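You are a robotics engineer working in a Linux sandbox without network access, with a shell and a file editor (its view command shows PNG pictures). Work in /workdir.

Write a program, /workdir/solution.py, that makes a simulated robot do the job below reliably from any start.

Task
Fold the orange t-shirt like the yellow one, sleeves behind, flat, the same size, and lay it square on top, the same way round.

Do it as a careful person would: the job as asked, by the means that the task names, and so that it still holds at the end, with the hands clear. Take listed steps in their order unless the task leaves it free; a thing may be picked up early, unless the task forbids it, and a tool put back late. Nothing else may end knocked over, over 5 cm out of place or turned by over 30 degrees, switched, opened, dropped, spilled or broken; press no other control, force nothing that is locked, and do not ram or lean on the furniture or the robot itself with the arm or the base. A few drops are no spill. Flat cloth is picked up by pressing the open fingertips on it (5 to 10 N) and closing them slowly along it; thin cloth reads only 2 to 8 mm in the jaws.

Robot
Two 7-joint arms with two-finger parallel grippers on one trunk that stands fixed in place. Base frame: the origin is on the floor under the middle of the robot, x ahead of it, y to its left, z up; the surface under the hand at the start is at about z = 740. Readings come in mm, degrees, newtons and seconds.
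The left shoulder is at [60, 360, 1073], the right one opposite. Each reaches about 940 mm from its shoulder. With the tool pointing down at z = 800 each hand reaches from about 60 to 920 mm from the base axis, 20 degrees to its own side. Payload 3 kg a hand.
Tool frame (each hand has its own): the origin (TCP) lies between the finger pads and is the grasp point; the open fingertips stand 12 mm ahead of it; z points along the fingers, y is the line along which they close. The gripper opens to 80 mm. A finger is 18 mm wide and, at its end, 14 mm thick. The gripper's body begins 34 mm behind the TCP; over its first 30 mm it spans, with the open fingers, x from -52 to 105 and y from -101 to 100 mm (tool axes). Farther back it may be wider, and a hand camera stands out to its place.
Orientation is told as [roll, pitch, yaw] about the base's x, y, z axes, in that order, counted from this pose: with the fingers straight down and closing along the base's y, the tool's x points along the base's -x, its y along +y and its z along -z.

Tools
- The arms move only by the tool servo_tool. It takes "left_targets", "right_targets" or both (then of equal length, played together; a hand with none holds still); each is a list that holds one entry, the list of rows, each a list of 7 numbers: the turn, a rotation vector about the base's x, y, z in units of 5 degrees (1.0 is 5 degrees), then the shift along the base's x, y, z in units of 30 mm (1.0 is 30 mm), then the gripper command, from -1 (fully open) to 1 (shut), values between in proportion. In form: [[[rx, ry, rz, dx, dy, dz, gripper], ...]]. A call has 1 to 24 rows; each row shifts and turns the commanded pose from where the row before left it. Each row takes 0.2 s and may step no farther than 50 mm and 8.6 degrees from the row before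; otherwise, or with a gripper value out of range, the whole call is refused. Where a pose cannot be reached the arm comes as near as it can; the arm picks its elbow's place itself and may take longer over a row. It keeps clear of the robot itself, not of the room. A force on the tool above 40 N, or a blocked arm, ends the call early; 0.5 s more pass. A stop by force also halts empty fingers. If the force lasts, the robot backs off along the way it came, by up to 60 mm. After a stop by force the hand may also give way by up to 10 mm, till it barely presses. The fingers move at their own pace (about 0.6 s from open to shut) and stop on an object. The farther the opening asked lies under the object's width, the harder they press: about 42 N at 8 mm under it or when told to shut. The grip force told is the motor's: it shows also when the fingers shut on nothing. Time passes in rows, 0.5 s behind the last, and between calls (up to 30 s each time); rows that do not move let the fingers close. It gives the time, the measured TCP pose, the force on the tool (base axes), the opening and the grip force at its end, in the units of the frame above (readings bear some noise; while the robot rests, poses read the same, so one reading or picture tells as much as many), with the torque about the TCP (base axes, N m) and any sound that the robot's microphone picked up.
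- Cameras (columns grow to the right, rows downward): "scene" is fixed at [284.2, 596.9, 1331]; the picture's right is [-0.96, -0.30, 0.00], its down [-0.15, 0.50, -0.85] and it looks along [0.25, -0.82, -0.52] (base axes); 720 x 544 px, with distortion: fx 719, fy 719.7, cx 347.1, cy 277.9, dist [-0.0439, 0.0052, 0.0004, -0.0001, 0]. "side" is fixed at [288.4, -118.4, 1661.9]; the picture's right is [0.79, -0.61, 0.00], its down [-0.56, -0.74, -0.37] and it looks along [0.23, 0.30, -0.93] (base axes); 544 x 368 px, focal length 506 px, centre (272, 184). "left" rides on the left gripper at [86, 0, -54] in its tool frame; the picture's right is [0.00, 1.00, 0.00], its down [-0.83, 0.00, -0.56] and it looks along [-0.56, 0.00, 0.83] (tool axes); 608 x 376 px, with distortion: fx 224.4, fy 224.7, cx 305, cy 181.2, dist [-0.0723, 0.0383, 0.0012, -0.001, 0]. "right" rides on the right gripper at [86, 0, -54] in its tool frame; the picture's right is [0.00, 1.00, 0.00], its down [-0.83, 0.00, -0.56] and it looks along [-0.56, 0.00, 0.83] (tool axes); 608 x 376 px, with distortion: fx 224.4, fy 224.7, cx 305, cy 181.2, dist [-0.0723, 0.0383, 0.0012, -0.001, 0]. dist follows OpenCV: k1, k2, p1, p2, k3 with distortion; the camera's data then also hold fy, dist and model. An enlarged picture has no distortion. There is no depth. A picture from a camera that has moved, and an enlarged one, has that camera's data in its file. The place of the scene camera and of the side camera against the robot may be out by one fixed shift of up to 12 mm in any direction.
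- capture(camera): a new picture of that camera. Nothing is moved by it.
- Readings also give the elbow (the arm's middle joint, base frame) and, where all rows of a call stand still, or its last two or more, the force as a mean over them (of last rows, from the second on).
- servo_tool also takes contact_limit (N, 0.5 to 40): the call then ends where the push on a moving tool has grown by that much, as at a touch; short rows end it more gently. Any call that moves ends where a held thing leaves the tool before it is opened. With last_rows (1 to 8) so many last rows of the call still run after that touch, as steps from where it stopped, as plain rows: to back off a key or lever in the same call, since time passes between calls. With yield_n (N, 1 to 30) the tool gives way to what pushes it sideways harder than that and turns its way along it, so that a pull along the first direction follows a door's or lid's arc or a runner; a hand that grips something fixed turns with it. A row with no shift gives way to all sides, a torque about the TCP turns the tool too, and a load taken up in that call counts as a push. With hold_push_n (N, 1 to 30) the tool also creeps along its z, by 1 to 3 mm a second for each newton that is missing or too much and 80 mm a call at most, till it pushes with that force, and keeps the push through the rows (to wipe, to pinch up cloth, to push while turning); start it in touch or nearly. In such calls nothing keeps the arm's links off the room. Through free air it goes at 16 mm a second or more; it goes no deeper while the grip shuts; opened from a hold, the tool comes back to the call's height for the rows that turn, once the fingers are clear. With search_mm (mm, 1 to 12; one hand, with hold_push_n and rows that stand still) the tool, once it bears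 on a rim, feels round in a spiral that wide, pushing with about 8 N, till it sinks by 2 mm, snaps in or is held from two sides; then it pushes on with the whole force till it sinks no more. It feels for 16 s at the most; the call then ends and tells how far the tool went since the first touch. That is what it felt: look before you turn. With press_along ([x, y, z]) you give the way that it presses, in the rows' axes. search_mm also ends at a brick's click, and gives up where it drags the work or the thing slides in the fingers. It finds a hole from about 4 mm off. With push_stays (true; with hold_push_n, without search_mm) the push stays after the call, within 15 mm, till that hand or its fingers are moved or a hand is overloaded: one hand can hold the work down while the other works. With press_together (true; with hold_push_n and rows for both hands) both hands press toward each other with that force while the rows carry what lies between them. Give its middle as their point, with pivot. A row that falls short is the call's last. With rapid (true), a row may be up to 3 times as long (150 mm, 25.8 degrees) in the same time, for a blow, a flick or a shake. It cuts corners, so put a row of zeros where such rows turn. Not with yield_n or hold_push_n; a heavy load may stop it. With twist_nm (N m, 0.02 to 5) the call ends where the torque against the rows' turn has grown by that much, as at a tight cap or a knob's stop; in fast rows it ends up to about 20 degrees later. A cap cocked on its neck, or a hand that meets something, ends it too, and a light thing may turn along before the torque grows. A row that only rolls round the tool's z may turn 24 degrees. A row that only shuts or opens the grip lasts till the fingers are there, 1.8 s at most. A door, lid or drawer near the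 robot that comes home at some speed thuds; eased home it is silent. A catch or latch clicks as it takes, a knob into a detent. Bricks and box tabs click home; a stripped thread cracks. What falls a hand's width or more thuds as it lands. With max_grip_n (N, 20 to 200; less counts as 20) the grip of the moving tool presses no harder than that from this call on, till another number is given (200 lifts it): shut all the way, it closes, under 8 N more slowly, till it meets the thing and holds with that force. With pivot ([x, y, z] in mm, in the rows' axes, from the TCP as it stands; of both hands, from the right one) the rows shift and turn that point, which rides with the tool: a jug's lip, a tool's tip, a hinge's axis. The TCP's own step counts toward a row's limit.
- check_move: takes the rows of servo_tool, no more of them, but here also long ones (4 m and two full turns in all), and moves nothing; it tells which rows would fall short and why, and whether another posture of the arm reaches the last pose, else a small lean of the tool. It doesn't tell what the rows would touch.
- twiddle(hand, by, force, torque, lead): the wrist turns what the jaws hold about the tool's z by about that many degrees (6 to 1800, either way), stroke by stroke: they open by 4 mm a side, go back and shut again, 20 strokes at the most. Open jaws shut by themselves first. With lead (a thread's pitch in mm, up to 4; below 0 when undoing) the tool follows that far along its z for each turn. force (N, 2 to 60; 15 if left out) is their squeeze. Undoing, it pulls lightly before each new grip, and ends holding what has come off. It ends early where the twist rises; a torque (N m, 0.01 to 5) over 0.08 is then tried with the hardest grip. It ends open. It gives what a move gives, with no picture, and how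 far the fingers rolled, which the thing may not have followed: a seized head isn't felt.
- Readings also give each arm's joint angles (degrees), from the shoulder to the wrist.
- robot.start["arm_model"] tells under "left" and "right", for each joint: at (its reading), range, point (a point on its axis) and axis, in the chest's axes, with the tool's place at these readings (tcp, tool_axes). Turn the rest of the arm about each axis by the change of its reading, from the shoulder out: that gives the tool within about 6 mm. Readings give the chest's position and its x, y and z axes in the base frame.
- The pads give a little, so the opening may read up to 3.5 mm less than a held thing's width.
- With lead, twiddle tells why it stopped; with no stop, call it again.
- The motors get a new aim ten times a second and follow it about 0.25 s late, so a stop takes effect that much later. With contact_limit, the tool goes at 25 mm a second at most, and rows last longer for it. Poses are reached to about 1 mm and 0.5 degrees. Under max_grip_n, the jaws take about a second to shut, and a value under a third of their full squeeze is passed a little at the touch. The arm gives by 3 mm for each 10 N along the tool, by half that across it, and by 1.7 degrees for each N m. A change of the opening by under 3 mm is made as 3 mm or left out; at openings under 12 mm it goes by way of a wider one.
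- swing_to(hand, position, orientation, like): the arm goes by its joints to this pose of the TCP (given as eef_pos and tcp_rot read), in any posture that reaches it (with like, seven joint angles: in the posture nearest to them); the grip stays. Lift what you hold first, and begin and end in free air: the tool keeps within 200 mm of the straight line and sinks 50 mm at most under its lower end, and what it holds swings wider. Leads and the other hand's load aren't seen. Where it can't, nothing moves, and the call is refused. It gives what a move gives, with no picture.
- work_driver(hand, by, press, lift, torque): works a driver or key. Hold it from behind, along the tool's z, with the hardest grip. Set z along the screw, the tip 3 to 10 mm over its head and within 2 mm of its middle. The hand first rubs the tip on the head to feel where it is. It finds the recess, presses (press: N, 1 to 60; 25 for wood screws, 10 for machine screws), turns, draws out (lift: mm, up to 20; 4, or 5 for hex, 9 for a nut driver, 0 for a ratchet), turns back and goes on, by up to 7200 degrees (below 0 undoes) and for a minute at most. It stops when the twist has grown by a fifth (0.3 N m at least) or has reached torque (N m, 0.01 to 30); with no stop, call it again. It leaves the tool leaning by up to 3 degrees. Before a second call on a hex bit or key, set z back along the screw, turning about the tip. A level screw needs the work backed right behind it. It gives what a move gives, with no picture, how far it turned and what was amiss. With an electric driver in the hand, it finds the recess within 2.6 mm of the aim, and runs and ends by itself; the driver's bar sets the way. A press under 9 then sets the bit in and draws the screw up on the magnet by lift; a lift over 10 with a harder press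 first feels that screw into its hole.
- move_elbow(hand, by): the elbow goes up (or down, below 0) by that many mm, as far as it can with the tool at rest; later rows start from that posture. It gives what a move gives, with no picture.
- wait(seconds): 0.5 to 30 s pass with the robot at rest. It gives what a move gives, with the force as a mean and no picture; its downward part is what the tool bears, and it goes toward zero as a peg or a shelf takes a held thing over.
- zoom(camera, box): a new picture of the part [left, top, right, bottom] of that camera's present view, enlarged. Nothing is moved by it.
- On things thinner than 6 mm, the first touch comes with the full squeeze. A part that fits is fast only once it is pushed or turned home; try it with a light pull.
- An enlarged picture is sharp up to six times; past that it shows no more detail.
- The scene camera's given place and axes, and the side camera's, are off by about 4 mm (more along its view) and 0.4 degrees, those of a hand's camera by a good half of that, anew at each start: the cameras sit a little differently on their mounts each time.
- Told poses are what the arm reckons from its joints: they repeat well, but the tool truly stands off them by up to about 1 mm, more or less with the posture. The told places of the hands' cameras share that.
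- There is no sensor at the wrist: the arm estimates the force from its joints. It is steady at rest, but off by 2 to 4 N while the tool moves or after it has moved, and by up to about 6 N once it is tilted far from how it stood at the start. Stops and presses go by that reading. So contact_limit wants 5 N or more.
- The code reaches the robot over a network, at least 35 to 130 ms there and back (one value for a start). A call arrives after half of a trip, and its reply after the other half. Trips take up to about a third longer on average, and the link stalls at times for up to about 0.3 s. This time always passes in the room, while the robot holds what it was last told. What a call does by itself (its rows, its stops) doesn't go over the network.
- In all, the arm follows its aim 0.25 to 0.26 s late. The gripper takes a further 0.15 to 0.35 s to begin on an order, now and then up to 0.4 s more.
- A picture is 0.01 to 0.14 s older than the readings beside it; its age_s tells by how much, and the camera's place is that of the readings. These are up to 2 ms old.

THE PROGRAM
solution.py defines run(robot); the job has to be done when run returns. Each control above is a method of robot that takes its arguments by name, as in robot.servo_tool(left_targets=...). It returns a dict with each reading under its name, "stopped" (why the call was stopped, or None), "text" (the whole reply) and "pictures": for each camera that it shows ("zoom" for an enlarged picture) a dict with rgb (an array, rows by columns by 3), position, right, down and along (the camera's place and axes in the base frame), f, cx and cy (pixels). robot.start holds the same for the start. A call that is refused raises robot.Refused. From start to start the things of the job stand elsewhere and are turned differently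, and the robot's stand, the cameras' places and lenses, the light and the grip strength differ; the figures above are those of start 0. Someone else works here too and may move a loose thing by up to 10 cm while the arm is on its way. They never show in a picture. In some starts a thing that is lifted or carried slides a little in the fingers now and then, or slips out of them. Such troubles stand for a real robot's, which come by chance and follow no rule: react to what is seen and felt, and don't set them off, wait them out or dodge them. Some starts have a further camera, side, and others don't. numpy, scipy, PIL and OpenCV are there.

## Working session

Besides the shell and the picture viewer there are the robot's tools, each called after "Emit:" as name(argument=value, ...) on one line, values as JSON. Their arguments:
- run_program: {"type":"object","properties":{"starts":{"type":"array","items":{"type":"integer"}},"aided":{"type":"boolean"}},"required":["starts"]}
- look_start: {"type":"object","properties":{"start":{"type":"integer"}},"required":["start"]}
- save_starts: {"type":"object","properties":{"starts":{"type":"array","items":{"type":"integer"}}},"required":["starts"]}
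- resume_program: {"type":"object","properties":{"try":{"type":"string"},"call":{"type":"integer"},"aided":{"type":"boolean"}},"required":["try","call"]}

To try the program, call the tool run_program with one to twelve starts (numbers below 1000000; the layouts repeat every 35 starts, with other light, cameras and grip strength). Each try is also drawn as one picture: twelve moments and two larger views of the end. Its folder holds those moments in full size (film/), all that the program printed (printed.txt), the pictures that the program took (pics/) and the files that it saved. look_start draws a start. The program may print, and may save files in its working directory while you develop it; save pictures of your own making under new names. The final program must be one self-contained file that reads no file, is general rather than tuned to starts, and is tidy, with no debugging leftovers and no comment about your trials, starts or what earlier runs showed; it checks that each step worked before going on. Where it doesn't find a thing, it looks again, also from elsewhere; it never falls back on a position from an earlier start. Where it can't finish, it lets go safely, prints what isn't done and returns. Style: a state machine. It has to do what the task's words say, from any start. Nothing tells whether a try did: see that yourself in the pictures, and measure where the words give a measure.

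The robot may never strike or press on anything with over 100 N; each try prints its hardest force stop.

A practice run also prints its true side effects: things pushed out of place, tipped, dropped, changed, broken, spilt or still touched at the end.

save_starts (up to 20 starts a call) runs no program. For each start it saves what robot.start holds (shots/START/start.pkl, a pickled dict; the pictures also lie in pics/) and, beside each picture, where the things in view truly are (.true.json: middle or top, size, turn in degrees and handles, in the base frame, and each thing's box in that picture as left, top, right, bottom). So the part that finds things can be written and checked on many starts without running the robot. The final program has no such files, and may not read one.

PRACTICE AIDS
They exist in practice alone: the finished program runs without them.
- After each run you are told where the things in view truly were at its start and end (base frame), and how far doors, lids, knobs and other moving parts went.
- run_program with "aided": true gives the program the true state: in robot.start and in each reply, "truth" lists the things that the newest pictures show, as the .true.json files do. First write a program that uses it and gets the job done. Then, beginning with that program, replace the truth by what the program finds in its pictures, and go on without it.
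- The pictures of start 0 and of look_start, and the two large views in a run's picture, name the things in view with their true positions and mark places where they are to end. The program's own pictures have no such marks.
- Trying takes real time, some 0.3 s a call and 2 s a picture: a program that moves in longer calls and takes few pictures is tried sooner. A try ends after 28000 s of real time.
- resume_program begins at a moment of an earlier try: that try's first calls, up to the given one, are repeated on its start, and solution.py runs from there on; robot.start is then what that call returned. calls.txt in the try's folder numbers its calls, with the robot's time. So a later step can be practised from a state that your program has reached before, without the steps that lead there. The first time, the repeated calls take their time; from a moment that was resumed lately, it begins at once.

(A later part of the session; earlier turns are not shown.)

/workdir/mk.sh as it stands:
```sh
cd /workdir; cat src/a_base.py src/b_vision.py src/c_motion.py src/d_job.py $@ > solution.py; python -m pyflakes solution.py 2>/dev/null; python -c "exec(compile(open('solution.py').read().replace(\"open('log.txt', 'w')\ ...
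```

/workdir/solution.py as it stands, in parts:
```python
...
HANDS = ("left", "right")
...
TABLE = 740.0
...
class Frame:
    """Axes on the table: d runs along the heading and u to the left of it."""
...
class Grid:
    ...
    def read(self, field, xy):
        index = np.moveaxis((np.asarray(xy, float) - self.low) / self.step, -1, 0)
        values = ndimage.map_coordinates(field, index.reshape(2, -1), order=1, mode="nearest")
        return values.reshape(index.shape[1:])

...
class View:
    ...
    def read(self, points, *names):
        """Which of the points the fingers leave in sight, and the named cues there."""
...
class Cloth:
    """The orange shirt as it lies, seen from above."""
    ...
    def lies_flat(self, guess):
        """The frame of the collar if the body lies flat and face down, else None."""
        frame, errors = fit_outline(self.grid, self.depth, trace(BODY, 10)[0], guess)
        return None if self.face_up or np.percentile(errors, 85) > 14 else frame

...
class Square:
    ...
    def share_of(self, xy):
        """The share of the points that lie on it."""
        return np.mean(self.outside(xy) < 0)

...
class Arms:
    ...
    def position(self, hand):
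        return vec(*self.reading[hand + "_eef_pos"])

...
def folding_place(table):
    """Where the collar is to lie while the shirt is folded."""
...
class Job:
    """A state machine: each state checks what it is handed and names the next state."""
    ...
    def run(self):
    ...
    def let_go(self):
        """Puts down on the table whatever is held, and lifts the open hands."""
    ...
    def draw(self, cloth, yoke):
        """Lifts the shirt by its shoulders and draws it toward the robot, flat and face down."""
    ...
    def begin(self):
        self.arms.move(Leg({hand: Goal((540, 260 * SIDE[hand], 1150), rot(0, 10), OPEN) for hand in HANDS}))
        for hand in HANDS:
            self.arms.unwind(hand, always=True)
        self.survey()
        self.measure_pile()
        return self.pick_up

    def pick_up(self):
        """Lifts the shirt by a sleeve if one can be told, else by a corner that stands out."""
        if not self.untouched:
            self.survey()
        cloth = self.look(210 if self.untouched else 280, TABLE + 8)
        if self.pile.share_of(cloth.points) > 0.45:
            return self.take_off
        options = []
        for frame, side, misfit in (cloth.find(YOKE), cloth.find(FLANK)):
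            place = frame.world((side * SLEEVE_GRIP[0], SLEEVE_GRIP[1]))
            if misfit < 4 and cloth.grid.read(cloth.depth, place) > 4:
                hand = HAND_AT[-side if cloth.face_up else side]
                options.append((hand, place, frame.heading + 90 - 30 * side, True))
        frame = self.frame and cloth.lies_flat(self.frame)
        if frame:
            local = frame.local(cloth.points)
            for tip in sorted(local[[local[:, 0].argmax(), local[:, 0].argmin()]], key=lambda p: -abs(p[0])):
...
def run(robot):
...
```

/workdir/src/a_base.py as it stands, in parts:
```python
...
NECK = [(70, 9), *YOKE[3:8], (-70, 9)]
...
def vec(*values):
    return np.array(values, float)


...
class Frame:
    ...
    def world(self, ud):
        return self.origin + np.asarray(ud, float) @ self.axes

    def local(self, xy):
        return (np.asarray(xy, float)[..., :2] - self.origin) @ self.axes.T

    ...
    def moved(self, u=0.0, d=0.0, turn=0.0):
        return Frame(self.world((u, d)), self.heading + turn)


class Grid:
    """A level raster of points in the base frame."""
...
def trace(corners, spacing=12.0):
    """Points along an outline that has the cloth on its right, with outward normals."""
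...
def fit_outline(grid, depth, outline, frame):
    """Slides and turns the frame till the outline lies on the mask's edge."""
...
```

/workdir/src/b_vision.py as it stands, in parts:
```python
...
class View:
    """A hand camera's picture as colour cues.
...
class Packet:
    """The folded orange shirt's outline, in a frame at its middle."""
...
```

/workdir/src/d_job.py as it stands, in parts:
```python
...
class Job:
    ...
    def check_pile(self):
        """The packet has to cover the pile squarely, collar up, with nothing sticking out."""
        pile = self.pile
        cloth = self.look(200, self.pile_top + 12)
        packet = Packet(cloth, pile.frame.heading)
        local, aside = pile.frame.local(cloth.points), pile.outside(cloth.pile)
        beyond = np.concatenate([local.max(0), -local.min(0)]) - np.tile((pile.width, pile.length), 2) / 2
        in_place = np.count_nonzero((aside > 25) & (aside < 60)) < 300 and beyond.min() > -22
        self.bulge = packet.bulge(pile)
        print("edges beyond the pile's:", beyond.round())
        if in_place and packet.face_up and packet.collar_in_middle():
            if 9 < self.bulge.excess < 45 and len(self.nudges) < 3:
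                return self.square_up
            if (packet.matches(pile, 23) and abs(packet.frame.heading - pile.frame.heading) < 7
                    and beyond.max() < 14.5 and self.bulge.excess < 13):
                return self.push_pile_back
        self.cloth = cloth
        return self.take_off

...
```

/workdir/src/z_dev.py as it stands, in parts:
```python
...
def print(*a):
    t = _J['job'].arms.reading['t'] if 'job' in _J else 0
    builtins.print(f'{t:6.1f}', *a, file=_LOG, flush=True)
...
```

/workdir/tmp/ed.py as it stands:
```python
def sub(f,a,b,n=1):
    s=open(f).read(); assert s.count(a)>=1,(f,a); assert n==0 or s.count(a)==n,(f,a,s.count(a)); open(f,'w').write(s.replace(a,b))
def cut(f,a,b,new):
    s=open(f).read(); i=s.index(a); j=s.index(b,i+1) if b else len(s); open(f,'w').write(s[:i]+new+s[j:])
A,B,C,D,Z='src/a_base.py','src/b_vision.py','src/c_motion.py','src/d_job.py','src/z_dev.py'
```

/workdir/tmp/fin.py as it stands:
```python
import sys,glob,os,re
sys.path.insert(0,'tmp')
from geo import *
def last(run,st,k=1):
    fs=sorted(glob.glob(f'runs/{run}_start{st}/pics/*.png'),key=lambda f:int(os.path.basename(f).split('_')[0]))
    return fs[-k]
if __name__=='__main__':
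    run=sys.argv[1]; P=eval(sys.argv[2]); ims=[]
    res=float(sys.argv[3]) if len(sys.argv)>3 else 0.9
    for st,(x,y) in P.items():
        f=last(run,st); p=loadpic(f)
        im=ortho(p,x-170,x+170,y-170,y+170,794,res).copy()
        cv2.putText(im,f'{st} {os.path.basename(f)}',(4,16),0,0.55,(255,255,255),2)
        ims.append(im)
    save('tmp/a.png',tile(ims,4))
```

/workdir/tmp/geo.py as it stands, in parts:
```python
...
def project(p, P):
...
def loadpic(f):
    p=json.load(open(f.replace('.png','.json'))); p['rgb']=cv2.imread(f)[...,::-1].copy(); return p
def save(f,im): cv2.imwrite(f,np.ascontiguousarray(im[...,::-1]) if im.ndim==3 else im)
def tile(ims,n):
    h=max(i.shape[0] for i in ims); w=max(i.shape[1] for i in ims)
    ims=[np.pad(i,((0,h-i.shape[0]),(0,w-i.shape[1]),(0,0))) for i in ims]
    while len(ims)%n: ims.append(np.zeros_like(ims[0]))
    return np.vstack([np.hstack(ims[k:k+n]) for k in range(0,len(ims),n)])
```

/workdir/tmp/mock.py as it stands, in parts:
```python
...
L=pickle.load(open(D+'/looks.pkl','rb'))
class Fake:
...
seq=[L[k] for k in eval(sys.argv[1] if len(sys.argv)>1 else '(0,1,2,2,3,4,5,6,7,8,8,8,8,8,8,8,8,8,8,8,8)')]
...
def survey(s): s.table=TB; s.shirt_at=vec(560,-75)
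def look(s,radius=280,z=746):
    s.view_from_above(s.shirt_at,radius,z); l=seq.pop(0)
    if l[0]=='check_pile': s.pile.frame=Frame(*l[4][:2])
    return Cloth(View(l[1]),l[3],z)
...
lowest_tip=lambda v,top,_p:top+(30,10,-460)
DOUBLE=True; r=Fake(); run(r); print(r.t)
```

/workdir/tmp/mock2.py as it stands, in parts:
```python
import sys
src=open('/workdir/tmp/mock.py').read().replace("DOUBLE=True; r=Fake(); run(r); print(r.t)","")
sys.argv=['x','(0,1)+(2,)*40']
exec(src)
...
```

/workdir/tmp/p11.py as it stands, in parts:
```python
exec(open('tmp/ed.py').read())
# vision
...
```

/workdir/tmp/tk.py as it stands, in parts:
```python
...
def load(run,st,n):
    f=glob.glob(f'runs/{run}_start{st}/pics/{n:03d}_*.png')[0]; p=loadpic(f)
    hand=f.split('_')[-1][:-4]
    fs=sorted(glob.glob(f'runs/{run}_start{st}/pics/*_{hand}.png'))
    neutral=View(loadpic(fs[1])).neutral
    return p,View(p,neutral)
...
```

```bash
cd /workdir && diff tmp/solution_043.py solution.py; cat > tmp/mock3.py <<'EOF'
import sys
src=open('/workdir/tmp/mock.py').read().replace("DOUBLE=True; r=Fake(); run(r); print(r.t)","")
sys.argv=['x','(0,1)+(2,)*40']
exec(src)
r=Fake(); j=Job(r); j.begin(); seq[:]=[L[2]]*40; j.frame=folding_place(j.table); j.untouched=False
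Cloth.find=lambda s,sh:(Frame((400,0),0),1,9.0)
_p=Job.pinch
def pinch(s,c,down): print('  pinch',{h:g.position.round() for h,g in down.items()}); _p(s,c,down)
Job.pinch=pinch
print(j.pick_up().__name__, j.holder, j.corner_held, j.sleeve_side, j.guesses)
j.let_go()
_s=r.servo_tool
for t in (0,1):
    j.tucks=t; c=j.look(); fr=c.lies_flat(j.frame)
    def spy(**k):
        o=_s(**k); print('    ',[(r.p[h].round().tolist(),r.R[h].apply([0,0,-1]).round(2).tolist()) for h in HANDS],len(k.get('left_targets',[[]])[0])); return o
    r.servo_tool=spy if t else _s
    j.draw(c,fr)
EOF
python tmp/mock3.py
```

```text
282,284c282,294
<     def find_body(self, guess):
<         """Frame of the collar from the sides and the hem, and the misfit of each point."""
<         return fit_outline(self.grid, self.depth, trace(BODY, 10)[0], guess)
---
>     def lies_flat(self, guess):
>         """The frame of the collar if the body lies flat and face down, else None."""
>         frame, errors = fit_outline(self.grid, self.depth, trace(BODY, 10)[0], guess)
>         return None if self.face_up or np.percentile(errors, 85) > 14 else frame
> 
>     def collar_lies_out(self, frame, table):
>         """Whether the collar is neither tucked under nor pushed back into a ruck."""
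>         outline = trace(YOKE[2:], 10)[0]
>         outline = outline[table.read("inland", frame.world(outline)) > -8]
>         if len(outline) < 6:
>             return True
>         collar, errors = fit_outline(self.grid, self.depth, outline, frame.moved(d=8))
>         return errors.mean() < 3.9 and frame.local(collar.origin)[1] < 21
297,298c307,308
<     def loose_corners(self):
<         """Places just inside corners that stand out, with their headings; the far side first."""
---
>     def loose_corners(self, near_first):
>         """Places just inside corners that stand out, with their headings."""
302c312
<         for heading in far_side + vec(0, 90, -90, 180, 45, -45, 135, -135):
---
>         for heading in far_side + 180 * near_first + vec(0, 90, -90, 180, 45, -45, 135, -135):
711,715c721,728
< def abreast(frame, half, d, z, tilt=0.0, opening=None, step=48.0):
<     """Both hands side by side across the frame, closing along it, with the cameras outward."""
<     return Leg({hand: Goal(frame.at(SIDE[hand] * half, d, z),
<                            rot(0, -tilt, frame.heading - 90 * SIDE[hand]), opening)
<                 for hand in HANDS}, step)
---
> def abreast(frame, half, d, z, tilt=0.0, opening=None, step=48.0, lead=0.0):
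>     """Both hands side by side across the frame, closing along it, with the cameras outward.
> 
>     tilt leans the wrists apart; lead points the fingers toward the frame's near end.
>     """
>     return Leg({hand: Goal(frame.at(side * half, d, z),
>                            rot(-side * lead, -tilt, frame.heading - 90 * side), opening)
>                 for hand, side in SIDE.items()}, step)
810a824,825
>         self.guesses = 0
>         self.tucks = 0
814c829
<         self.nudges = 0
---
>         self.nudges = []
819c834
<         latest = {self.take_off: 1300, self.pick_up: 1700}
---
>         latest = {self.take_off: 1250, self.pick_up: 1600}
1005a1021,1023
>         # The collar of a shirt that has lain flat droops more: it is held forward as it comes down,
>         # and after it was tucked under all the same, it is set down more steeply.
>         lead = 0 if self.frame is None else 20
1013,1014c1031,1034
<         arms.move(abreast(frame, half, far, TABLE + 400), abreast(frame, half, inset + 14, TABLE + 28),
<                   grip(HANDS, 36))
---
>         end = inset + 14
>         way = [((far + end) / 2, 214), *[(end + 12, 66)] * (self.tucks % 2), (end, 28)]
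>         arms.move(abreast(frame, half, far, TABLE + 400),
>                   *(abreast(frame, half, d, TABLE + z, lead=lead) for d, z in way), grip(HANDS, 36))
1093c1113,1115
<         far, end = touchdown(target), inset + 15 - packet.length / 2
---
>         # Rucks and folded tips come out as the packet hangs, so its own length counts only in part.
>         length = 0.4 * packet.length + 0.6 * self.pile.length
>         far, end = touchdown(target), inset + 17 - length / 2
1161a1184,1191
>         frame = self.frame and cloth.lies_flat(self.frame)
>         if frame:
>             local = frame.local(cloth.points)
>             for tip in sorted(local[[local[:, 0].argmax(), local[:, 0].argmin()]], key=lambda p: -abs(p[0])):
>                 side = int(np.sign(tip[0]))
>                 if abs(tip[0]) > HALF_WIDTH + 40:
>                     place = frame.world(tip + (-17 * side, 4))
>                     options.append((HAND_AT[side], place, frame.heading + 90 - 30 * side, True))
1165c1195
<         for place, heading in cloth.loose_corners():
---
>         for place, heading in cloth.loose_corners(self.guesses % 2):
1178a1209
>         self.guesses += not (known or self.untouched)
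1252,1255c1283,1287
<         frame, errors = cloth.find_body(self.frame)
<         collar = frame.world(trace(YOKE[2:], 10)[0])
<         misfit = abs(cloth.grid.read(cloth.depth, collar[self.table.read("inland", collar) > -8]))
<         if cloth.face_up or np.percentile(errors, 85) > 14 or misfit.sum() > 17 * len(collar):
---
>         frame = cloth.lies_flat(self.frame)
>         if frame is None:
>             return self.pick_up
>         if not cloth.collar_lies_out(frame, self.table):
>             self.tucks += 1
1257c1289
<         self.frame, self.cloth, self.folded = frame, cloth, set()
---
>         self.frame, self.cloth, self.folded, self.tucks = frame, cloth, set(), 0
1302c1334
<             return 2 * self.pile.length - inset - 25 - pull + min(pull, 24)
---
>             return 2 * self.pile.length - inset - 41 - pull + min(pull, 24)
1332c1364
<         packet, self.nudges = Packet(cloth, self.frame.heading), 0
---
>         packet, self.nudges = Packet(cloth, self.frame.heading), []
1379c1411
<             if 9 < self.bulge.excess < 45 and self.nudges < 3:
---
>             if 9 < self.bulge.excess < 45 and len(self.nudges) < 3:
1396,1397c1428,1429
<         rim, inside = pile.width / 2 + 13, line + 3 - 7 * self.nudges
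<         self.nudges += 1
---
>         rim, inside = pile.width / 2 + 13, line + 3 - 6 * self.nudges.count(side)
>         self.nudges.append(side)
  pinch {'left': array([510., 331., 756.])}
take_corner left True 1 0
  pinch {'left': array([457., 257., 756.]), 'right': array([439., -35., 756.])}
  pinch {'left': array([457., 257., 756.]), 'right': array([439., -35., 756.])}
     [([457.0, 302.0, 881.0], [-0.0, -0.0, -1.0]), ([439.0, -80.0, 881.0], [-0.0, -0.0, -1.0])] 12
     [([457.0, 257.0, 818.0], [0.0, -0.0, -1.0]), ([439.0, -35.0, 818.0], [-0.0, -0.0, -1.0])] 3
     [([457.0, 257.0, 752.0], [0.0, -0.0, -1.0]), ([439.0, -35.0, 752.0], [-0.0, -0.0, -1.0])] 5
     [([457.0, 257.0, 752.0], [0.0, -0.0, -1.0]), ([439.0, -35.0, 752.0], [-0.0, -0.0, -1.0])] 1
     [([851.0, 168.0, 1190.0], [0.43, -0.1, -0.9]), ([825.0, -127.0, 1190.0], [0.36, 0.11, -0.93])] 19
     [([484.0, 200.0, 768.0], [-0.34, 0.03, -0.94]), ([458.0, -94.0, 768.0], [-0.34, 0.03, -0.94])] 15
     [([484.0, 200.0, 858.0], [-0.34, 0.03, -0.94]), ([458.0, -94.0, 858.0], [-0.34, 0.03, -0.94])] 2
```

```bash
cd /workdir && python - <<'EOF'
exec(open('tmp/ed.py').read())
sub(D,'''        # The collar of a shirt that has lain flat droops more: it is held forward as it comes down,
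        # and after it was tucked under all the same, it is set down more steeply.
''','''        # From the second time on, the fingers hold the collar forward so that it does not tuck under.
''')
sub(D,'''        way = [((far + end) / 2, 214), *[(end + 12, 66)] * (self.tucks % 2), (end, 28)]
''','''        steeply = [(end + 12, 66)] if self.tucks % 2 else []
        way = [((far + end) / 2, 214), *steeply, (end, 28)]
''')
sub(D,'''    def pick_up(self):
        """Lifts the shirt by a sleeve if one can be told, else by a corner that stands out."""
        if not self.untouched:
            self.survey()
        cloth = self.look(210 if self.untouched else 280, TABLE + 8)
        if self.pile.share_of(cloth.points) > 0.45:
            return self.take_off
        options = []
''','''    def pick_up(self):
        """Lifts the shirt by a sleeve if one can be told, else by a corner that stands out."""
        if not self.untouched:
            self.survey()
        cloth = self.look(210 if self.untouched else 280, TABLE + 8)
        if self.pile.share_of(cloth.points) > 0.45:
            return self.take_off
        options = []
''')
EOF
sh mk.sh && python tmp/mock.py 2>&1 | head -13 | tr '\n' ' '; python tmp/mock3.py | tail -2; awk '{ if (length($0)>110) print FILENAME": "FNR": "length($0) }' solution.py; rm -rf src_045; cp -r src src_045; cp solution.py tmp/solution_045.py; python -c "
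import numpy as np
r=np.random.default_rng(); L=r.choice(35,10,replace=False); print([int(2100+35*r.integers(0,200)+l) for l in L], L)"
```

```text
state: begin state: pick_up state: take_corner state: lay_out state: draw_flat state: check_flat state: fold_sides state: turn_over state: carry state: draw_pile_near state: carry state: smooth state: check_pile      [([484.0, 200.0, 768.0], [-0.34, 0.03, -0.94]), ([458.0, -94.0, 768.0], [-0.34, 0.03, -0.94])] 15
     [([484.0, 200.0, 858.0], [-0.34, 0.03, -0.94]), ([458.0, -94.0, 858.0], [-0.34, 0.03, -0.94])] 2
[3419, 4162, 3938, 4516, 5585, 6350, 2513, 9034, 3724, 3752] [24 32 18  1 20 15 28  4 14  7]
```

Emit:
run_program(starts=[3419,4162,3938,4516,5585,6350,2513,9034,3724,3752], aided=false)

```text
start 3419: the program ran to its end; ended at 257 s after 136 calls; force stops 1, the hardest at 40 N; side effects: none; picture: runs/045_start3419/film.png
truly, at the start (base frame, mm): orange t-shirt middle [447.0, -75.0, 768.0], its own corners (two of the hem, then the upper outer ends) [[431.0, -34.0, 742.0], [448.0, -103.0, 741.0], [498.0, -28.0, 751.0], [445.0, 4.0, 741.0]], the middle of its top edge [456.0, -10.0, 754.0], 19% lying open; folded yellow t-shirt middle [402.0, 370.0, 771.0], turned -82.0 degrees; folded green t-shirt middle [416.0, 369.0, 750.0], turned -85.0 degrees
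truly, at the end (base frame, mm): orange t-shirt middle [394.0, 372.0, 798.0], its own corners (two of the hem, then the upper outer ends) [[450.0, 403.0, 788.0], [463.0, 342.0, 784.0], [459.0, 380.0, 782.0], [416.0, 440.0, 791.0]], the middle of its top edge [504.0, 388.0, 783.0], 26% lying open; folded yellow t-shirt middle [402.0, 370.0, 771.0], turned -82.0 degrees; folded green t-shirt middle [416.0, 369.0, 750.0], turned -85.0 degrees
state: begin
state: pick_up
state: take_corner
state: lay_out
state: draw_flat
state: check_flat
state: fold_sides
state: turn_over
state: carry
state: smooth
state: check_pile
edges beyond the pile's: [10. -0. 16. -3.]
state: square_up
state: check_pile
edges beyond the pile's: [11. -1. 10. -3.]
state: square_up
state: check_pile
edges beyond the pile's: [ 8. -0. 10. -2.]
state: square_up
state: check_pile
edges beyond the pile's: [ 8. -0.  8. -3.]
state: push_pile_back
The orange t-shirt lies folded on the pile.

start 4162: the program ran to its end; ended at 558 s after 302 calls; force stops 1, the hardest at 40 N; side effects: none; picture: runs/045_start4162/film.png
truly, at the start (base frame, mm): orange t-shirt middle [460.0, -66.0, 768.0], its own corners (two of the hem, then the upper outer ends) [[465.0, -23.0, 742.0], [449.0, -91.0, 741.0], [527.0, -46.0, 751.0], [494.0, 6.0, 741.0]], the middle of its top edge [497.0, -12.0, 754.0], 19% lying open; folded yellow t-shirt middle [596.0, 259.0, 771.0], turned -83.0 degrees; folded green t-shirt middle [609.0, 257.0, 750.0], turned -86.0 degrees
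truly, at the end (base frame, mm): orange t-shirt middle [580.0, 262.0, 796.0], its own corners (two of the hem, then the upper outer ends) [[637.0, 321.0, 783.0], [655.0, 164.0, 789.0], [625.0, 215.0, 794.0], [572.0, 331.0, 783.0]], the middle of its top edge [703.0, 285.0, 784.0], 28% lying open; folded yellow t-shirt middle [596.0, 257.0, 771.0], turned -84.0 degrees; folded green t-shirt middle [609.0, 256.0, 750.0], turned -86.0 degrees
state: begin
state: pick_up
state: take_corner
state: lay_out
state: draw_flat
state: check_flat
state: fold_sides
state: turn_over
state: carry
state: smooth
state: check_pile
edges beyond the pile's: [28. -7. 13.  5.]
state: square_up
state: check_pile
edges beyond the pile's: [27. -7. 16.  6.]
state: square_up
state: check_pile
edges beyond the pile's: [23. -6. 17.  5.]
state: square_up
state: check_pile
edges beyond the pile's: [20. -7. 17.  6.]
state: take_off
state: take_corner
state: change_hands
state: take_corner
state: lay_out
state: pick_up
state: take_corner
state: lay_out
state: draw_flat
state: check_flat
state: fold_sides
state: turn_over
state: carry
state: smooth
state: check_pile
edges beyond the pile's: [ 4.  5. 13.  3.]
state: square_up
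state: check_pile
edges beyond the pile's: [3. 5. 9. 3.]
state: square_up
state: check_pile
edges beyond the pile's: [ 2.  6. 10.  3.]
state: square_up
state: check_pile
edges beyond the pile's: [ 3.  4. 11.  4.]
state: push_pile_back
The orange t-shirt lies folded on the pile.

start 3938: the program ran to its end; ended at 628 s after 350 calls; force stops 1, the hardest at 40 N; side effects: none; picture: runs/045_start3938/film.png
truly, at the start (base frame, mm): orange t-shirt middle [513.0, -74.0, 768.0], its own corners (two of the hem, then the upper outer ends) [[526.0, -33.0, 742.0], [497.0, -97.0, 741.0], [583.0, -69.0, 751.0], [560.0, -11.0, 741.0]], the middle of its top edge [560.0, -29.0, 754.0], 19% lying open; folded yellow t-shirt middle [587.0, 268.0, 771.0], turned -79.0 degrees; folded green t-shirt middle [600.0, 269.0, 750.0], turned -82.0 degrees
truly, at the end (base frame, mm): orange t-shirt middle [571.0, 268.0, 796.0], its own corners (two of the hem, then the upper outer ends) [[619.0, 315.0, 786.0], [634.0, 261.0, 784.0], [615.0, 235.0, 797.0], [601.0, 340.0, 791.0]], the middle of its top edge [692.0, 290.0, 783.0], 27% lying open; folded yellow t-shirt middle [587.0, 269.0, 771.0], turned -79.0 degrees; folded green t-shirt middle [600.0, 269.0, 750.0], turned -82.0 degrees
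state: begin
state: pick_up
state: take_corner
state: lay_out
state: draw_flat
state: check_flat
state: fold_sides
state: turn_over
state: carry
state: smooth
state: check_pile
edges beyond the pile's: [ 4. -4. 29.  5.]
state: square_up
state: check_pile
edges beyond the pile's: [ 4. -3. 26.  5.]
state: square_up
state: check_pile
edges beyond the pile's: [ 4. -2. 22.  5.]
state: square_up
state: check_pile
edges beyond the pile's: [ 5. -2. 15.  5.]
state: take_off
state: take_corner
state: change_hands
state: take_corner
state: lay_out
state: pick_up
state: take_corner
state: lay_out
state: draw_flat
state: pick_up
state: take_corner
state: change_hands
state: take_corner
state: lay_out
state: pick_up
state: take_corner
state: lay_out
state: draw_flat
state: check_flat
state: fold_sides
state: turn_over
state: carry
state: smooth
state: check_pile
edges beyond the pile's: [-7.  2. -1. 10.]
state: push_pile_back
The orange t-shirt lies folded on the pile.

start 4516: the program ran to its end; ended at 228 s after 117 calls; force stops 1, the hardest at 40 N; side effects: none; picture: runs/045_start4516/film.png
truly, at the start (base frame, mm): orange t-shirt middle [597.0, -95.0, 768.0], its own corners (two of the hem, then the upper outer ends) [[586.0, -53.0, 742.0], [596.0, -123.0, 741.0], [653.0, -54.0, 751.0], [604.0, -16.0, 741.0]], the middle of its top edge [613.0, -31.0, 754.0], 20% lying open; folded yellow t-shirt middle [506.0, 313.0, 771.0], turned -89.0 degrees; folded green t-shirt middle [517.0, 306.0, 750.0], turned -91.0 degrees
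truly, at the end (base frame, mm): orange t-shirt middle [506.0, 311.0, 796.0], its own corners (two of the hem, then the upper outer ends) [[564.0, 341.0, 784.0], [559.0, 305.0, 794.0], [547.0, 275.0, 792.0], [550.0, 326.0, 787.0]], the middle of its top edge [613.0, 290.0, 783.0], 27% lying open; folded yellow t-shirt middle [506.0, 313.0, 771.0], turned -89.0 degrees; folded green t-shirt middle [517.0, 306.0, 750.0], turned -91.0 degrees
state: begin
state: pick_up
state: take_corner
state: lay_out
state: draw_flat
state: check_flat
state: fold_sides
state: turn_over
state: carry
state: smooth
state: check_pile
edges beyond the pile's: [-8.  6.  8. -4.]
state: push_pile_back
The orange t-shirt lies folded on the pile.

start 5585: the program ran to its end; ended at 554 s after 301 calls; force stops 0; side effects: none; picture: runs/045_start5585/film.png
truly, at the start (base frame, mm): orange t-shirt middle [641.0, 45.0, 768.0], its own corners (two of the hem, then the upper outer ends) [[639.0, 88.0, 742.0], [634.0, 18.0, 741.0], [705.0, 73.0, 751.0], [664.0, 120.0, 741.0]], the middle of its top edge [670.0, 104.0, 754.0], 20% lying open; folded yellow t-shirt middle [650.0, 381.0, 771.0], turned -106.0 degrees; folded green t-shirt middle [657.0, 371.0, 750.0], turned -108.0 degrees
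truly, at the end (base frame, mm): orange t-shirt middle [639.0, 386.0, 797.0], its own corners (two of the hem, then the upper outer ends) [[709.0, 384.0, 788.0], [695.0, 349.0, 783.0], [653.0, 326.0, 793.0], [675.0, 419.0, 797.0]], the middle of its top edge [747.0, 341.0, 783.0], 28% lying open; folded yellow t-shirt middle [650.0, 381.0, 771.0], turned -106.0 degrees; folded green t-shirt middle [657.0, 371.0, 750.0], turned -108.0 degrees
state: begin
state: pick_up
state: take_corner
state: lay_out
state: draw_flat
state: check_flat
state: fold_sides
state: turn_over
state: carry
state: smooth
state: check_pile
edges beyond the pile's: [-1. -5. 18.  8.]
state: square_up
state: check_pile
edges beyond the pile's: [-2. -7. 15.  8.]
state: square_up
state: check_pile
edges beyond the pile's: [-2. -5. 13.  8.]
state: square_up
state: check_pile
edges beyond the pile's: [-1. -5. 14.  8.]
state: take_off
state: take_corner
state: change_hands
state: take_corner
state: lay_out
state: pick_up
state: take_corner
state: lay_out
state: draw_flat
state: check_flat
state: fold_sides
state: turn_over
state: carry
state: smooth
state: check_pile
edges beyond the pile's: [-1. -4.  8.  6.]
state: square_up
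state: check_pile
edges beyond the pile's: [-1. -2.  4.  6.]
state: push_pile_back
The orange t-shirt lies folded on the pile.

start 6350: the program ran to its end; ended at 667 s after 365 calls; force stops 0; side effects: none; picture: runs/045_start6350/film.png
truly, at the start (base frame, mm): orange t-shirt middle [606.0, -55.0, 768.0], its own corners (two of the hem, then the upper outer ends) [[590.0, -14.0, 742.0], [607.0, -83.0, 741.0], [657.0, -8.0, 751.0], [603.0, 24.0, 741.0]], the middle of its top edge [614.0, 10.0, 754.0], 19% lying open; folded yellow t-shirt middle [579.0, 356.0, 771.0], turned -87.0 degrees; folded green t-shirt middle [591.0, 350.0, 750.0], turned -90.0 degrees
truly, at the end (base frame, mm): orange t-shirt middle [571.0, 355.0, 796.0], its own corners (two of the hem, then the upper outer ends) [[642.0, 386.0, 788.0], [647.0, 321.0, 783.0], [588.0, 289.0, 793.0], [599.0, 417.0, 797.0]], the middle of its top edge [691.0, 360.0, 783.0], 27% lying open; folded yellow t-shirt middle [579.0, 356.0, 771.0], turned -87.0 degrees; folded green t-shirt middle [591.0, 350.0, 750.0], turned -90.0 degrees
state: begin
state: pick_up
state: take_corner
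state: lay_out
state: draw_flat
state: check_flat
state: fold_sides
state: turn_over
state: carry
state: smooth
state: check_pile
edges beyond the pile's: [ 6.  2.  8. -1.]
state: square_up
state: check_pile
edges beyond the pile's: [ 6.  1.  5. -1.]
state: take_off
state: take_corner
state: change_hands
state: take_corner
state: lay_out
state: pick_up
state: take_corner
state: lay_out
state: draw_flat
trouble: there is no room for the hands
state: pick_up
state: take_corner
state: lay_out
state: draw_flat
state: check_flat
state: pick_up
state: take_corner
state: lay_out
state: draw_flat
state: check_flat
state: fold_sides
state: turn_over
state: carry
state: smooth
state: check_pile
edges beyond the pile's: [11.  6. -6.  2.]
state: square_up
state: check_pile
edges beyond the pile's: [ 7.  8. -5.  2.]
state: square_up
state: check_pile
edges beyond the pile's: [ 3.  7. -6.  1.]
state: push_pile_back
The orange t-shirt lies folded on the pile.

start 2513: the program ran to its end; ended at 289 s after 159 calls; force stops 2, the hardest at 40 N; side effects: none; picture: runs/045_start2513/film.png
truly, at the start (base frame, mm): orange t-shirt middle [659.0, -3.0, 768.0], its own corners (two of the hem, then the upper outer ends) [[655.0, 40.0, 742.0], [652.0, -31.0, 741.0], [721.0, 27.0, 751.0], [679.0, 73.0, 741.0]], the middle of its top edge [685.0, 56.0, 754.0], 19% lying open; folded yellow t-shirt middle [725.0, 339.0, 771.0], turned -58.0 degrees; folded green t-shirt middle [737.0, 334.0, 750.0], turned -61.0 degrees
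truly, at the end (base frame, mm): orange t-shirt middle [712.0, 327.0, 799.0], its own corners (two of the hem, then the upper outer ends) [[769.0, 349.0, 786.0], [744.0, 335.0, 787.0], [740.0, 348.0, 801.0], [696.0, 385.0, 795.0]], the middle of its top edge [799.0, 391.0, 783.0], 25% lying open; folded yellow t-shirt middle [718.0, 340.0, 771.0], turned -54.0 degrees; folded green t-shirt middle [729.0, 336.0, 750.0], turned -57.0 degrees
state: begin
state: pick_up
state: take_corner
state: lay_out
state: draw_flat
state: check_flat
state: fold_sides
state: turn_over
state: carry
state: draw_pile_near
state: carry
state: smooth
state: check_pile
edges beyond the pile's: [-15.  -9.  13.   9.]
state: square_up
state: check_pile
edges beyond the pile's: [-15.  -7.  11.   8.]
state: square_up
state: check_pile
edges beyond the pile's: [-16.  -7.   9.   9.]
state: push_pile_back
state: push_pile_back
The orange t-shirt lies folded on the pile.

start 9034: the program ran to its end; ended at 216 s after 120 calls; force stops 0; side effects: none; picture: runs/045_start9034/film.png
truly, at the start (base frame, mm): orange t-shirt middle [546.0, -100.0, 768.0], its own corners (two of the hem, then the upper outer ends) [[538.0, -57.0, 742.0], [543.0, -127.0, 741.0], [605.0, -62.0, 751.0], [557.0, -21.0, 741.0]], the middle of its top edge [566.0, -37.0, 754.0], 19% lying open; folded yellow t-shirt middle [559.0, 317.0, 771.0], turned -82.0 degrees; folded green t-shirt middle [572.0, 316.0, 750.0], turned -85.0 degrees
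truly, at the end (base frame, mm): orange t-shirt middle [549.0, 314.0, 797.0], its own corners (two of the hem, then the upper outer ends) [[612.0, 349.0, 783.0], [604.0, 277.0, 783.0], [596.0, 268.0, 797.0], [574.0, 364.0, 796.0]], the middle of its top edge [655.0, 332.0, 783.0], 27% lying open; folded yellow t-shirt middle [559.0, 317.0, 771.0], turned -82.0 degrees; folded green t-shirt middle [572.0, 316.0, 750.0], turned -85.0 degrees
state: begin
state: pick_up
state: take_corner
state: lay_out
state: draw_flat
state: check_flat
state: fold_sides
state: turn_over
state: carry
state: smooth
state: check_pile
edges beyond the pile's: [-6. -2.  4. -1.]
state: push_pile_back
The orange t-shirt lies folded on the pile.

start 3724: the program ran to its end; ended at 271 s after 144 calls; force stops 0; side effects: none; picture: runs/045_start3724/film.png
truly, at the start (base frame, mm): orange t-shirt middle [516.0, 67.0, 768.0], its own corners (two of the hem, then the upper outer ends) [[536.0, 106.0, 742.0], [497.0, 47.0, 741.0], [586.0, 61.0, 751.0], [573.0, 122.0, 741.0]], the middle of its top edge [570.0, 105.0, 754.0], 19% lying open; folded yellow t-shirt middle [560.0, 478.0, 771.0], turned -81.0 degrees; folded green t-shirt middle [573.0, 478.0, 750.0], turned -83.0 degrees
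truly, at the end (base frame, mm): orange t-shirt middle [550.0, 480.0, 796.0], its own corners (two of the hem, then the upper outer ends) [[596.0, 513.0, 791.0], [611.0, 450.0, 788.0], [550.0, 486.0, 790.0], [588.0, 549.0, 787.0]], the middle of its top edge [670.0, 500.0, 783.0], 28% lying open; folded yellow t-shirt middle [555.0, 483.0, 771.0], turned -75.0 degrees; folded green t-shirt middle [563.0, 484.0, 750.0], turned -77.0 degrees
state: begin
state: pick_up
state: take_corner
state: lay_out
state: draw_flat
state: check_flat
state: fold_sides
state: turn_over
state: carry
state: draw_pile_near
state: carry
state: smooth
state: check_pile
edges beyond the pile's: [ 7.  1.  3. -1.]
state: square_up
state: check_pile
edges beyond the pile's: [ 1.  3.  3. -0.]
state: push_pile_back
state: push_pile_back
The orange t-shirt lies folded on the pile.

start 3752: the program ran to its end; ended at 539 s after 288 calls; force stops 0; side effects: none; picture: runs/045_start3752/film.png
truly, at the start (base frame, mm): orange t-shirt middle [533.0, 44.0, 768.0], its own corners (two of the hem, then the upper outer ends) [[535.0, 87.0, 742.0], [524.0, 18.0, 741.0], [599.0, 67.0, 751.0], [562.0, 118.0, 741.0]], the middle of its top edge [567.0, 100.0, 754.0], 19% lying open; folded yellow t-shirt middle [591.0, 344.0, 771.0], turned -97.0 degrees; folded green t-shirt middle [600.0, 329.0, 750.0], turned -100.0 degrees
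truly, at the end (base frame, mm): orange t-shirt middle [573.0, 330.0, 796.0], its own corners (two of the hem, then the upper outer ends) [[645.0, 331.0, 783.0], [627.0, 257.0, 786.0], [595.0, 291.0, 796.0], [617.0, 329.0, 787.0]], the middle of its top edge [685.0, 298.0, 783.0], 27% lying open; folded yellow t-shirt middle [585.0, 326.0, 771.0], turned -102.0 degrees; folded green t-shirt middle [594.0, 315.0, 750.0], turned -103.0 degrees
state: begin
state: pick_up
state: take_corner
state: lay_out
state: draw_flat
state: check_flat
state: fold_sides
state: turn_over
state: carry
state: smooth
state: check_pile
edges beyond the pile's: [-2.  3. -2.  1.]
state: square_up
state: check_pile
edges beyond the pile's: [-12.  -1.   9.   6.]
state: square_up
state: check_pile
edges beyond the pile's: [-28.  -6.  24.   9.]
state: take_off
state: take_corner
state: change_hands
state: take_corner
state: lay_out
state: pick_up
state: take_corner
state: lay_out
state: draw_flat
state: check_flat
state: fold_sides
state: turn_over
state: carry
state: smooth
state: check_pile
edges beyond the pile's: [ 6. -8.  5.  2.]
state: push_pile_back
The orange t-shirt lies folded on the pile.
```

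```bash
cd /workdir && cat > tmp/fin2.py <<'EOF'
import sys,glob,os,re
sys.path.insert(0,'tmp')
from geo import *
from fin import last
exec(open('tmp/solution_045.py').read())
run=sys.argv[1]; P=eval(sys.argv[2]); ims=[]; res=0.85
for st,(x,y,t) in P.items():
    f=last(run,st); p=loadpic(f)
    fs=sorted(glob.glob(f'runs/{run}_start{st}/pics/*_left.png'))
    v=View(p,View(loadpic(fs[1])).neutral); c=Cloth(v,vec(x,y),792)
    F=Frame((x,y),t+90).moved(d=float(sys.argv[3]) if len(sys.argv)>3 else 0)
    g=Grid((-160,-150),(160,150),res); W=F.world(g.xy[::-1,::-1,::-1])
    u,vv=project(p,np.dstack([W,np.full(W.shape[:2],792)]))
    im=cv2.remap(p['rgb'],u.astype('f4'),vv.astype('f4'),cv2.INTER_LINEAR).copy()
    im=np.clip(im*(150/im.mean(2).mean()) *0.8,0,255).astype('u1')
    px=lambda u,d:(int((150-u)/res),int((160-d)/res))
    cv2.rectangle(im,px(94.5,114.5),px(-94.5,-114.5),(0,255,255),1); cv2.rectangle(im,px(109.5,129.5),px(-109.5,-129.5),(255,255,255),1)
    cv2.putText(im,f'{st}',(4,16),0,0.55,(255,255,255),2); ims.append(im)
    pk=Packet(c,F.heading); l=F.local(c.points)
    fits=[fit_outline(c.grid,c.depth,trace(NECK,6)[0],pk.frame.moved(u,pk.length/2,180)) for u in (-24,0,24)]
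    col,e=min(fits,key=lambda f:f[1].mean())
    print(st,'size',round(pk.width),round(pk.length),'turn',round(pk.frame.heading-F.heading,1),'L,far,R,near',(np.concatenate([l.max(0),-l.min(0)])-(94.5,114.5,94.5,114.5)).round(),'collar u',round(pk.frame.local(col.origin)[0]))
save('tmp/a.png',tile(ims,5))
EOF
python tmp/fin2.py 045 "{3419:(402,370,-82),4162:(596,257,-84),3938:(587,269,-79),4516:(506,313,-89),5585:(650,381,-106),6350:(579,356,-87),2513:(718,340,-54),9034:(559,317,-82),3724:(555,483,-75),3752:(585,326,-102)}"
```

```text
3419 size 202 221 turn -3.1 L,far,R,near [ 8.  0.  4. -6.] collar u 8
4162 size 200 238 turn 0.8 L,far,R,near [ 1.  5. 10.  5.] collar u 18
3938 size 179 241 turn 0.3 L,far,R,near [-9.  2. -1. 10.] collar u 1
4516 size 186 234 turn -2.0 L,far,R,near [-8.  8.  9. -6.] collar u -6
5585 size 193 233 turn 2.8 L,far,R,near [ 1. -2.  4. 10.] collar u -12
6350 size 186 231 turn 3.8 L,far,R,near [ 3.  7. -5. -0.] collar u -10
2513 size 180 225 turn 0.2 L,far,R,near [-26.  -6.  17.   2.] collar u 14
9034 size 189 227 turn -0.1 L,far,R,near [-7. -0.  8. -1.] collar u 4
3724 size 198 230 turn -1.0 L,far,R,near [ 2.  8.  6. -6.] collar u -11
3752 size 196 230 turn 3.3 L,far,R,near [ 2. -2.  7.  3.] collar u -12
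```

View /workdir/tmp/a.png

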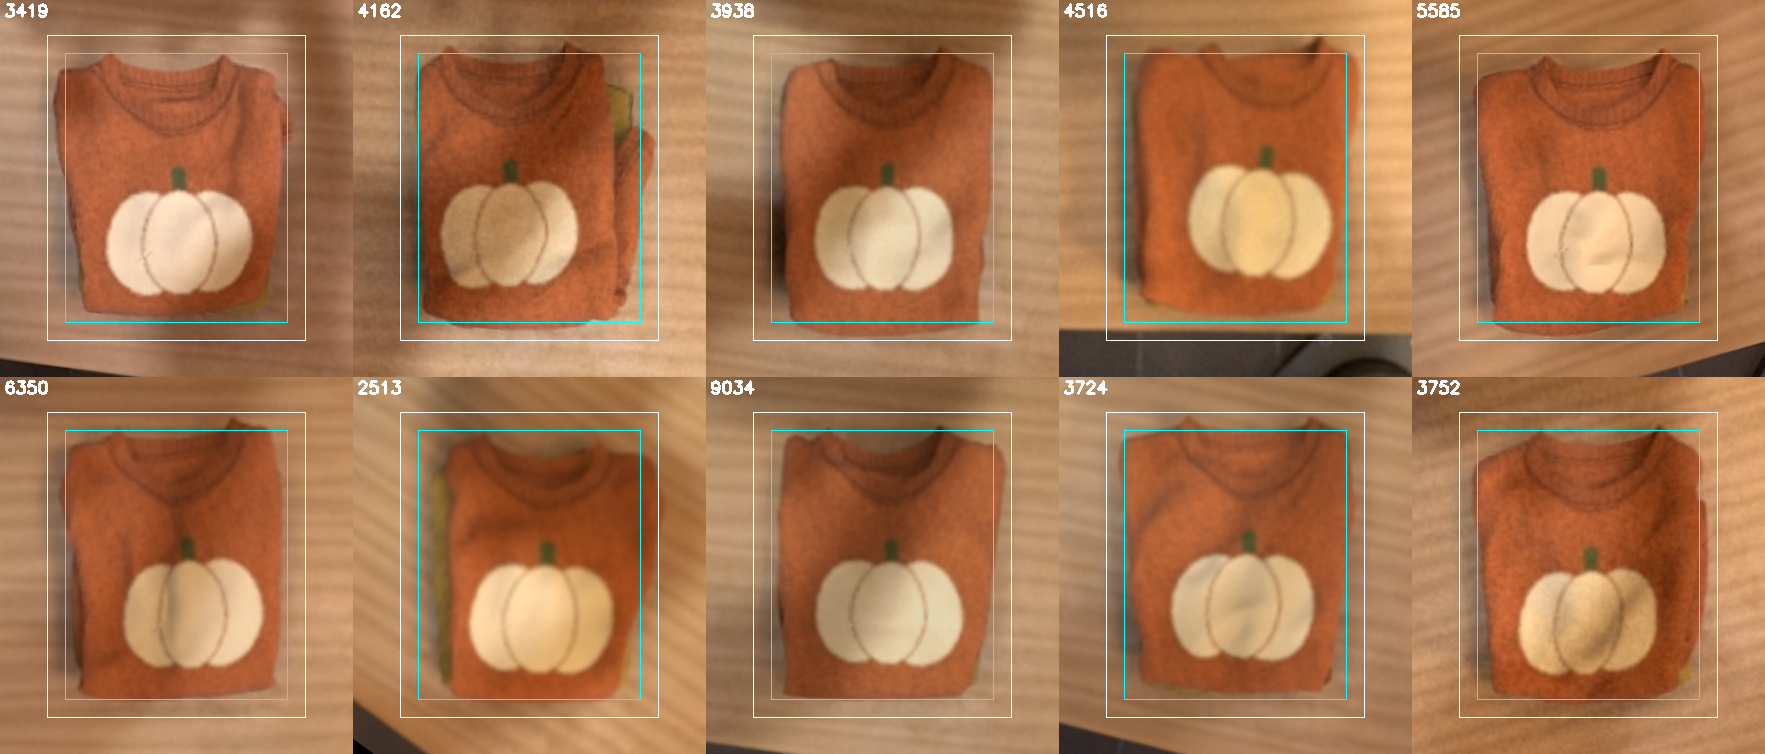

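```bash
cd /workdir && ls runs/045_start2513/pics/*.png | tail -9; ls runs/045_start4162/pics/*.png | tail -12; python - <<'EOF'
import glob,os,json
for st in (2513,4162):
    fs=sorted(glob.glob(f'/workdir/runs/045_start{st}/pics/*.json'),key=lambda f:int(os.path.basename(f).split('_')[0]))
    print([(os.path.basename(f)[:-5],[round(v) for v in json.load(open(f))['position']]) for f in fs if json.load(open(f))['position'][2]>1100][-12:])
EOF
```

```text
runs/045_start2513/pics/137_left.png
runs/045_start2513/pics/139_left.png
runs/045_start2513/pics/142_left.png
runs/045_start2513/pics/143_right.png
runs/045_start2513/pics/168_left.png
runs/045_start2513/pics/173_left.png
runs/045_start2513/pics/179_left.png
runs/045_start2513/pics/181_left.png
runs/045_start2513/pics/190_left.png
runs/045_start4162/pics/288_left.png
runs/045_start4162/pics/293_right.png
runs/045_start4162/pics/296_left.png
runs/045_start4162/pics/297_right.png
runs/045_start4162/pics/307_right.png
runs/045_start4162/pics/309_left.png
runs/045_start4162/pics/312_left.png
runs/045_start4162/pics/313_right.png
runs/045_start4162/pics/330_left.png
runs/045_start4162/pics/335_left.png
runs/045_start4162/pics/341_left.png
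runs/045_start4162/pics/346_left.png
[('091_left', [539, 41, 1316]), ('103_left', [540, 50, 1316]), ('113_left', [534, 28, 1316]), ('126_left', [584, -1, 1161]), ('129_left', [652, 335, 1195]), ('137_left', [589, 1, 1161]), ('139_left', [609, 274, 1206]), ('168_left', [604, 271, 1233]), ('173_left', [595, 270, 1234]), ('179_left', [595, 270, 1233]), ('181_left', [596, 269, 1234]), ('190_left', [648, 338, 1224])]
[('243_right', [495, -10, 1331]), ('256_right', [483, -62, 1355]), ('265_right', [488, -68, 1355]), ('274_left', [442, -1, 1344]), ('284_right', [473, -46, 1356]), ('293_right', [481, -39, 1355]), ('307_right', [598, -58, 1193]), ('309_left', [575, 256, 1202]), ('330_left', [574, 259, 1230]), ('335_left', [574, 260, 1230]), ('341_left', [575, 259, 1231]), ('346_left', [575, 260, 1232])]
```

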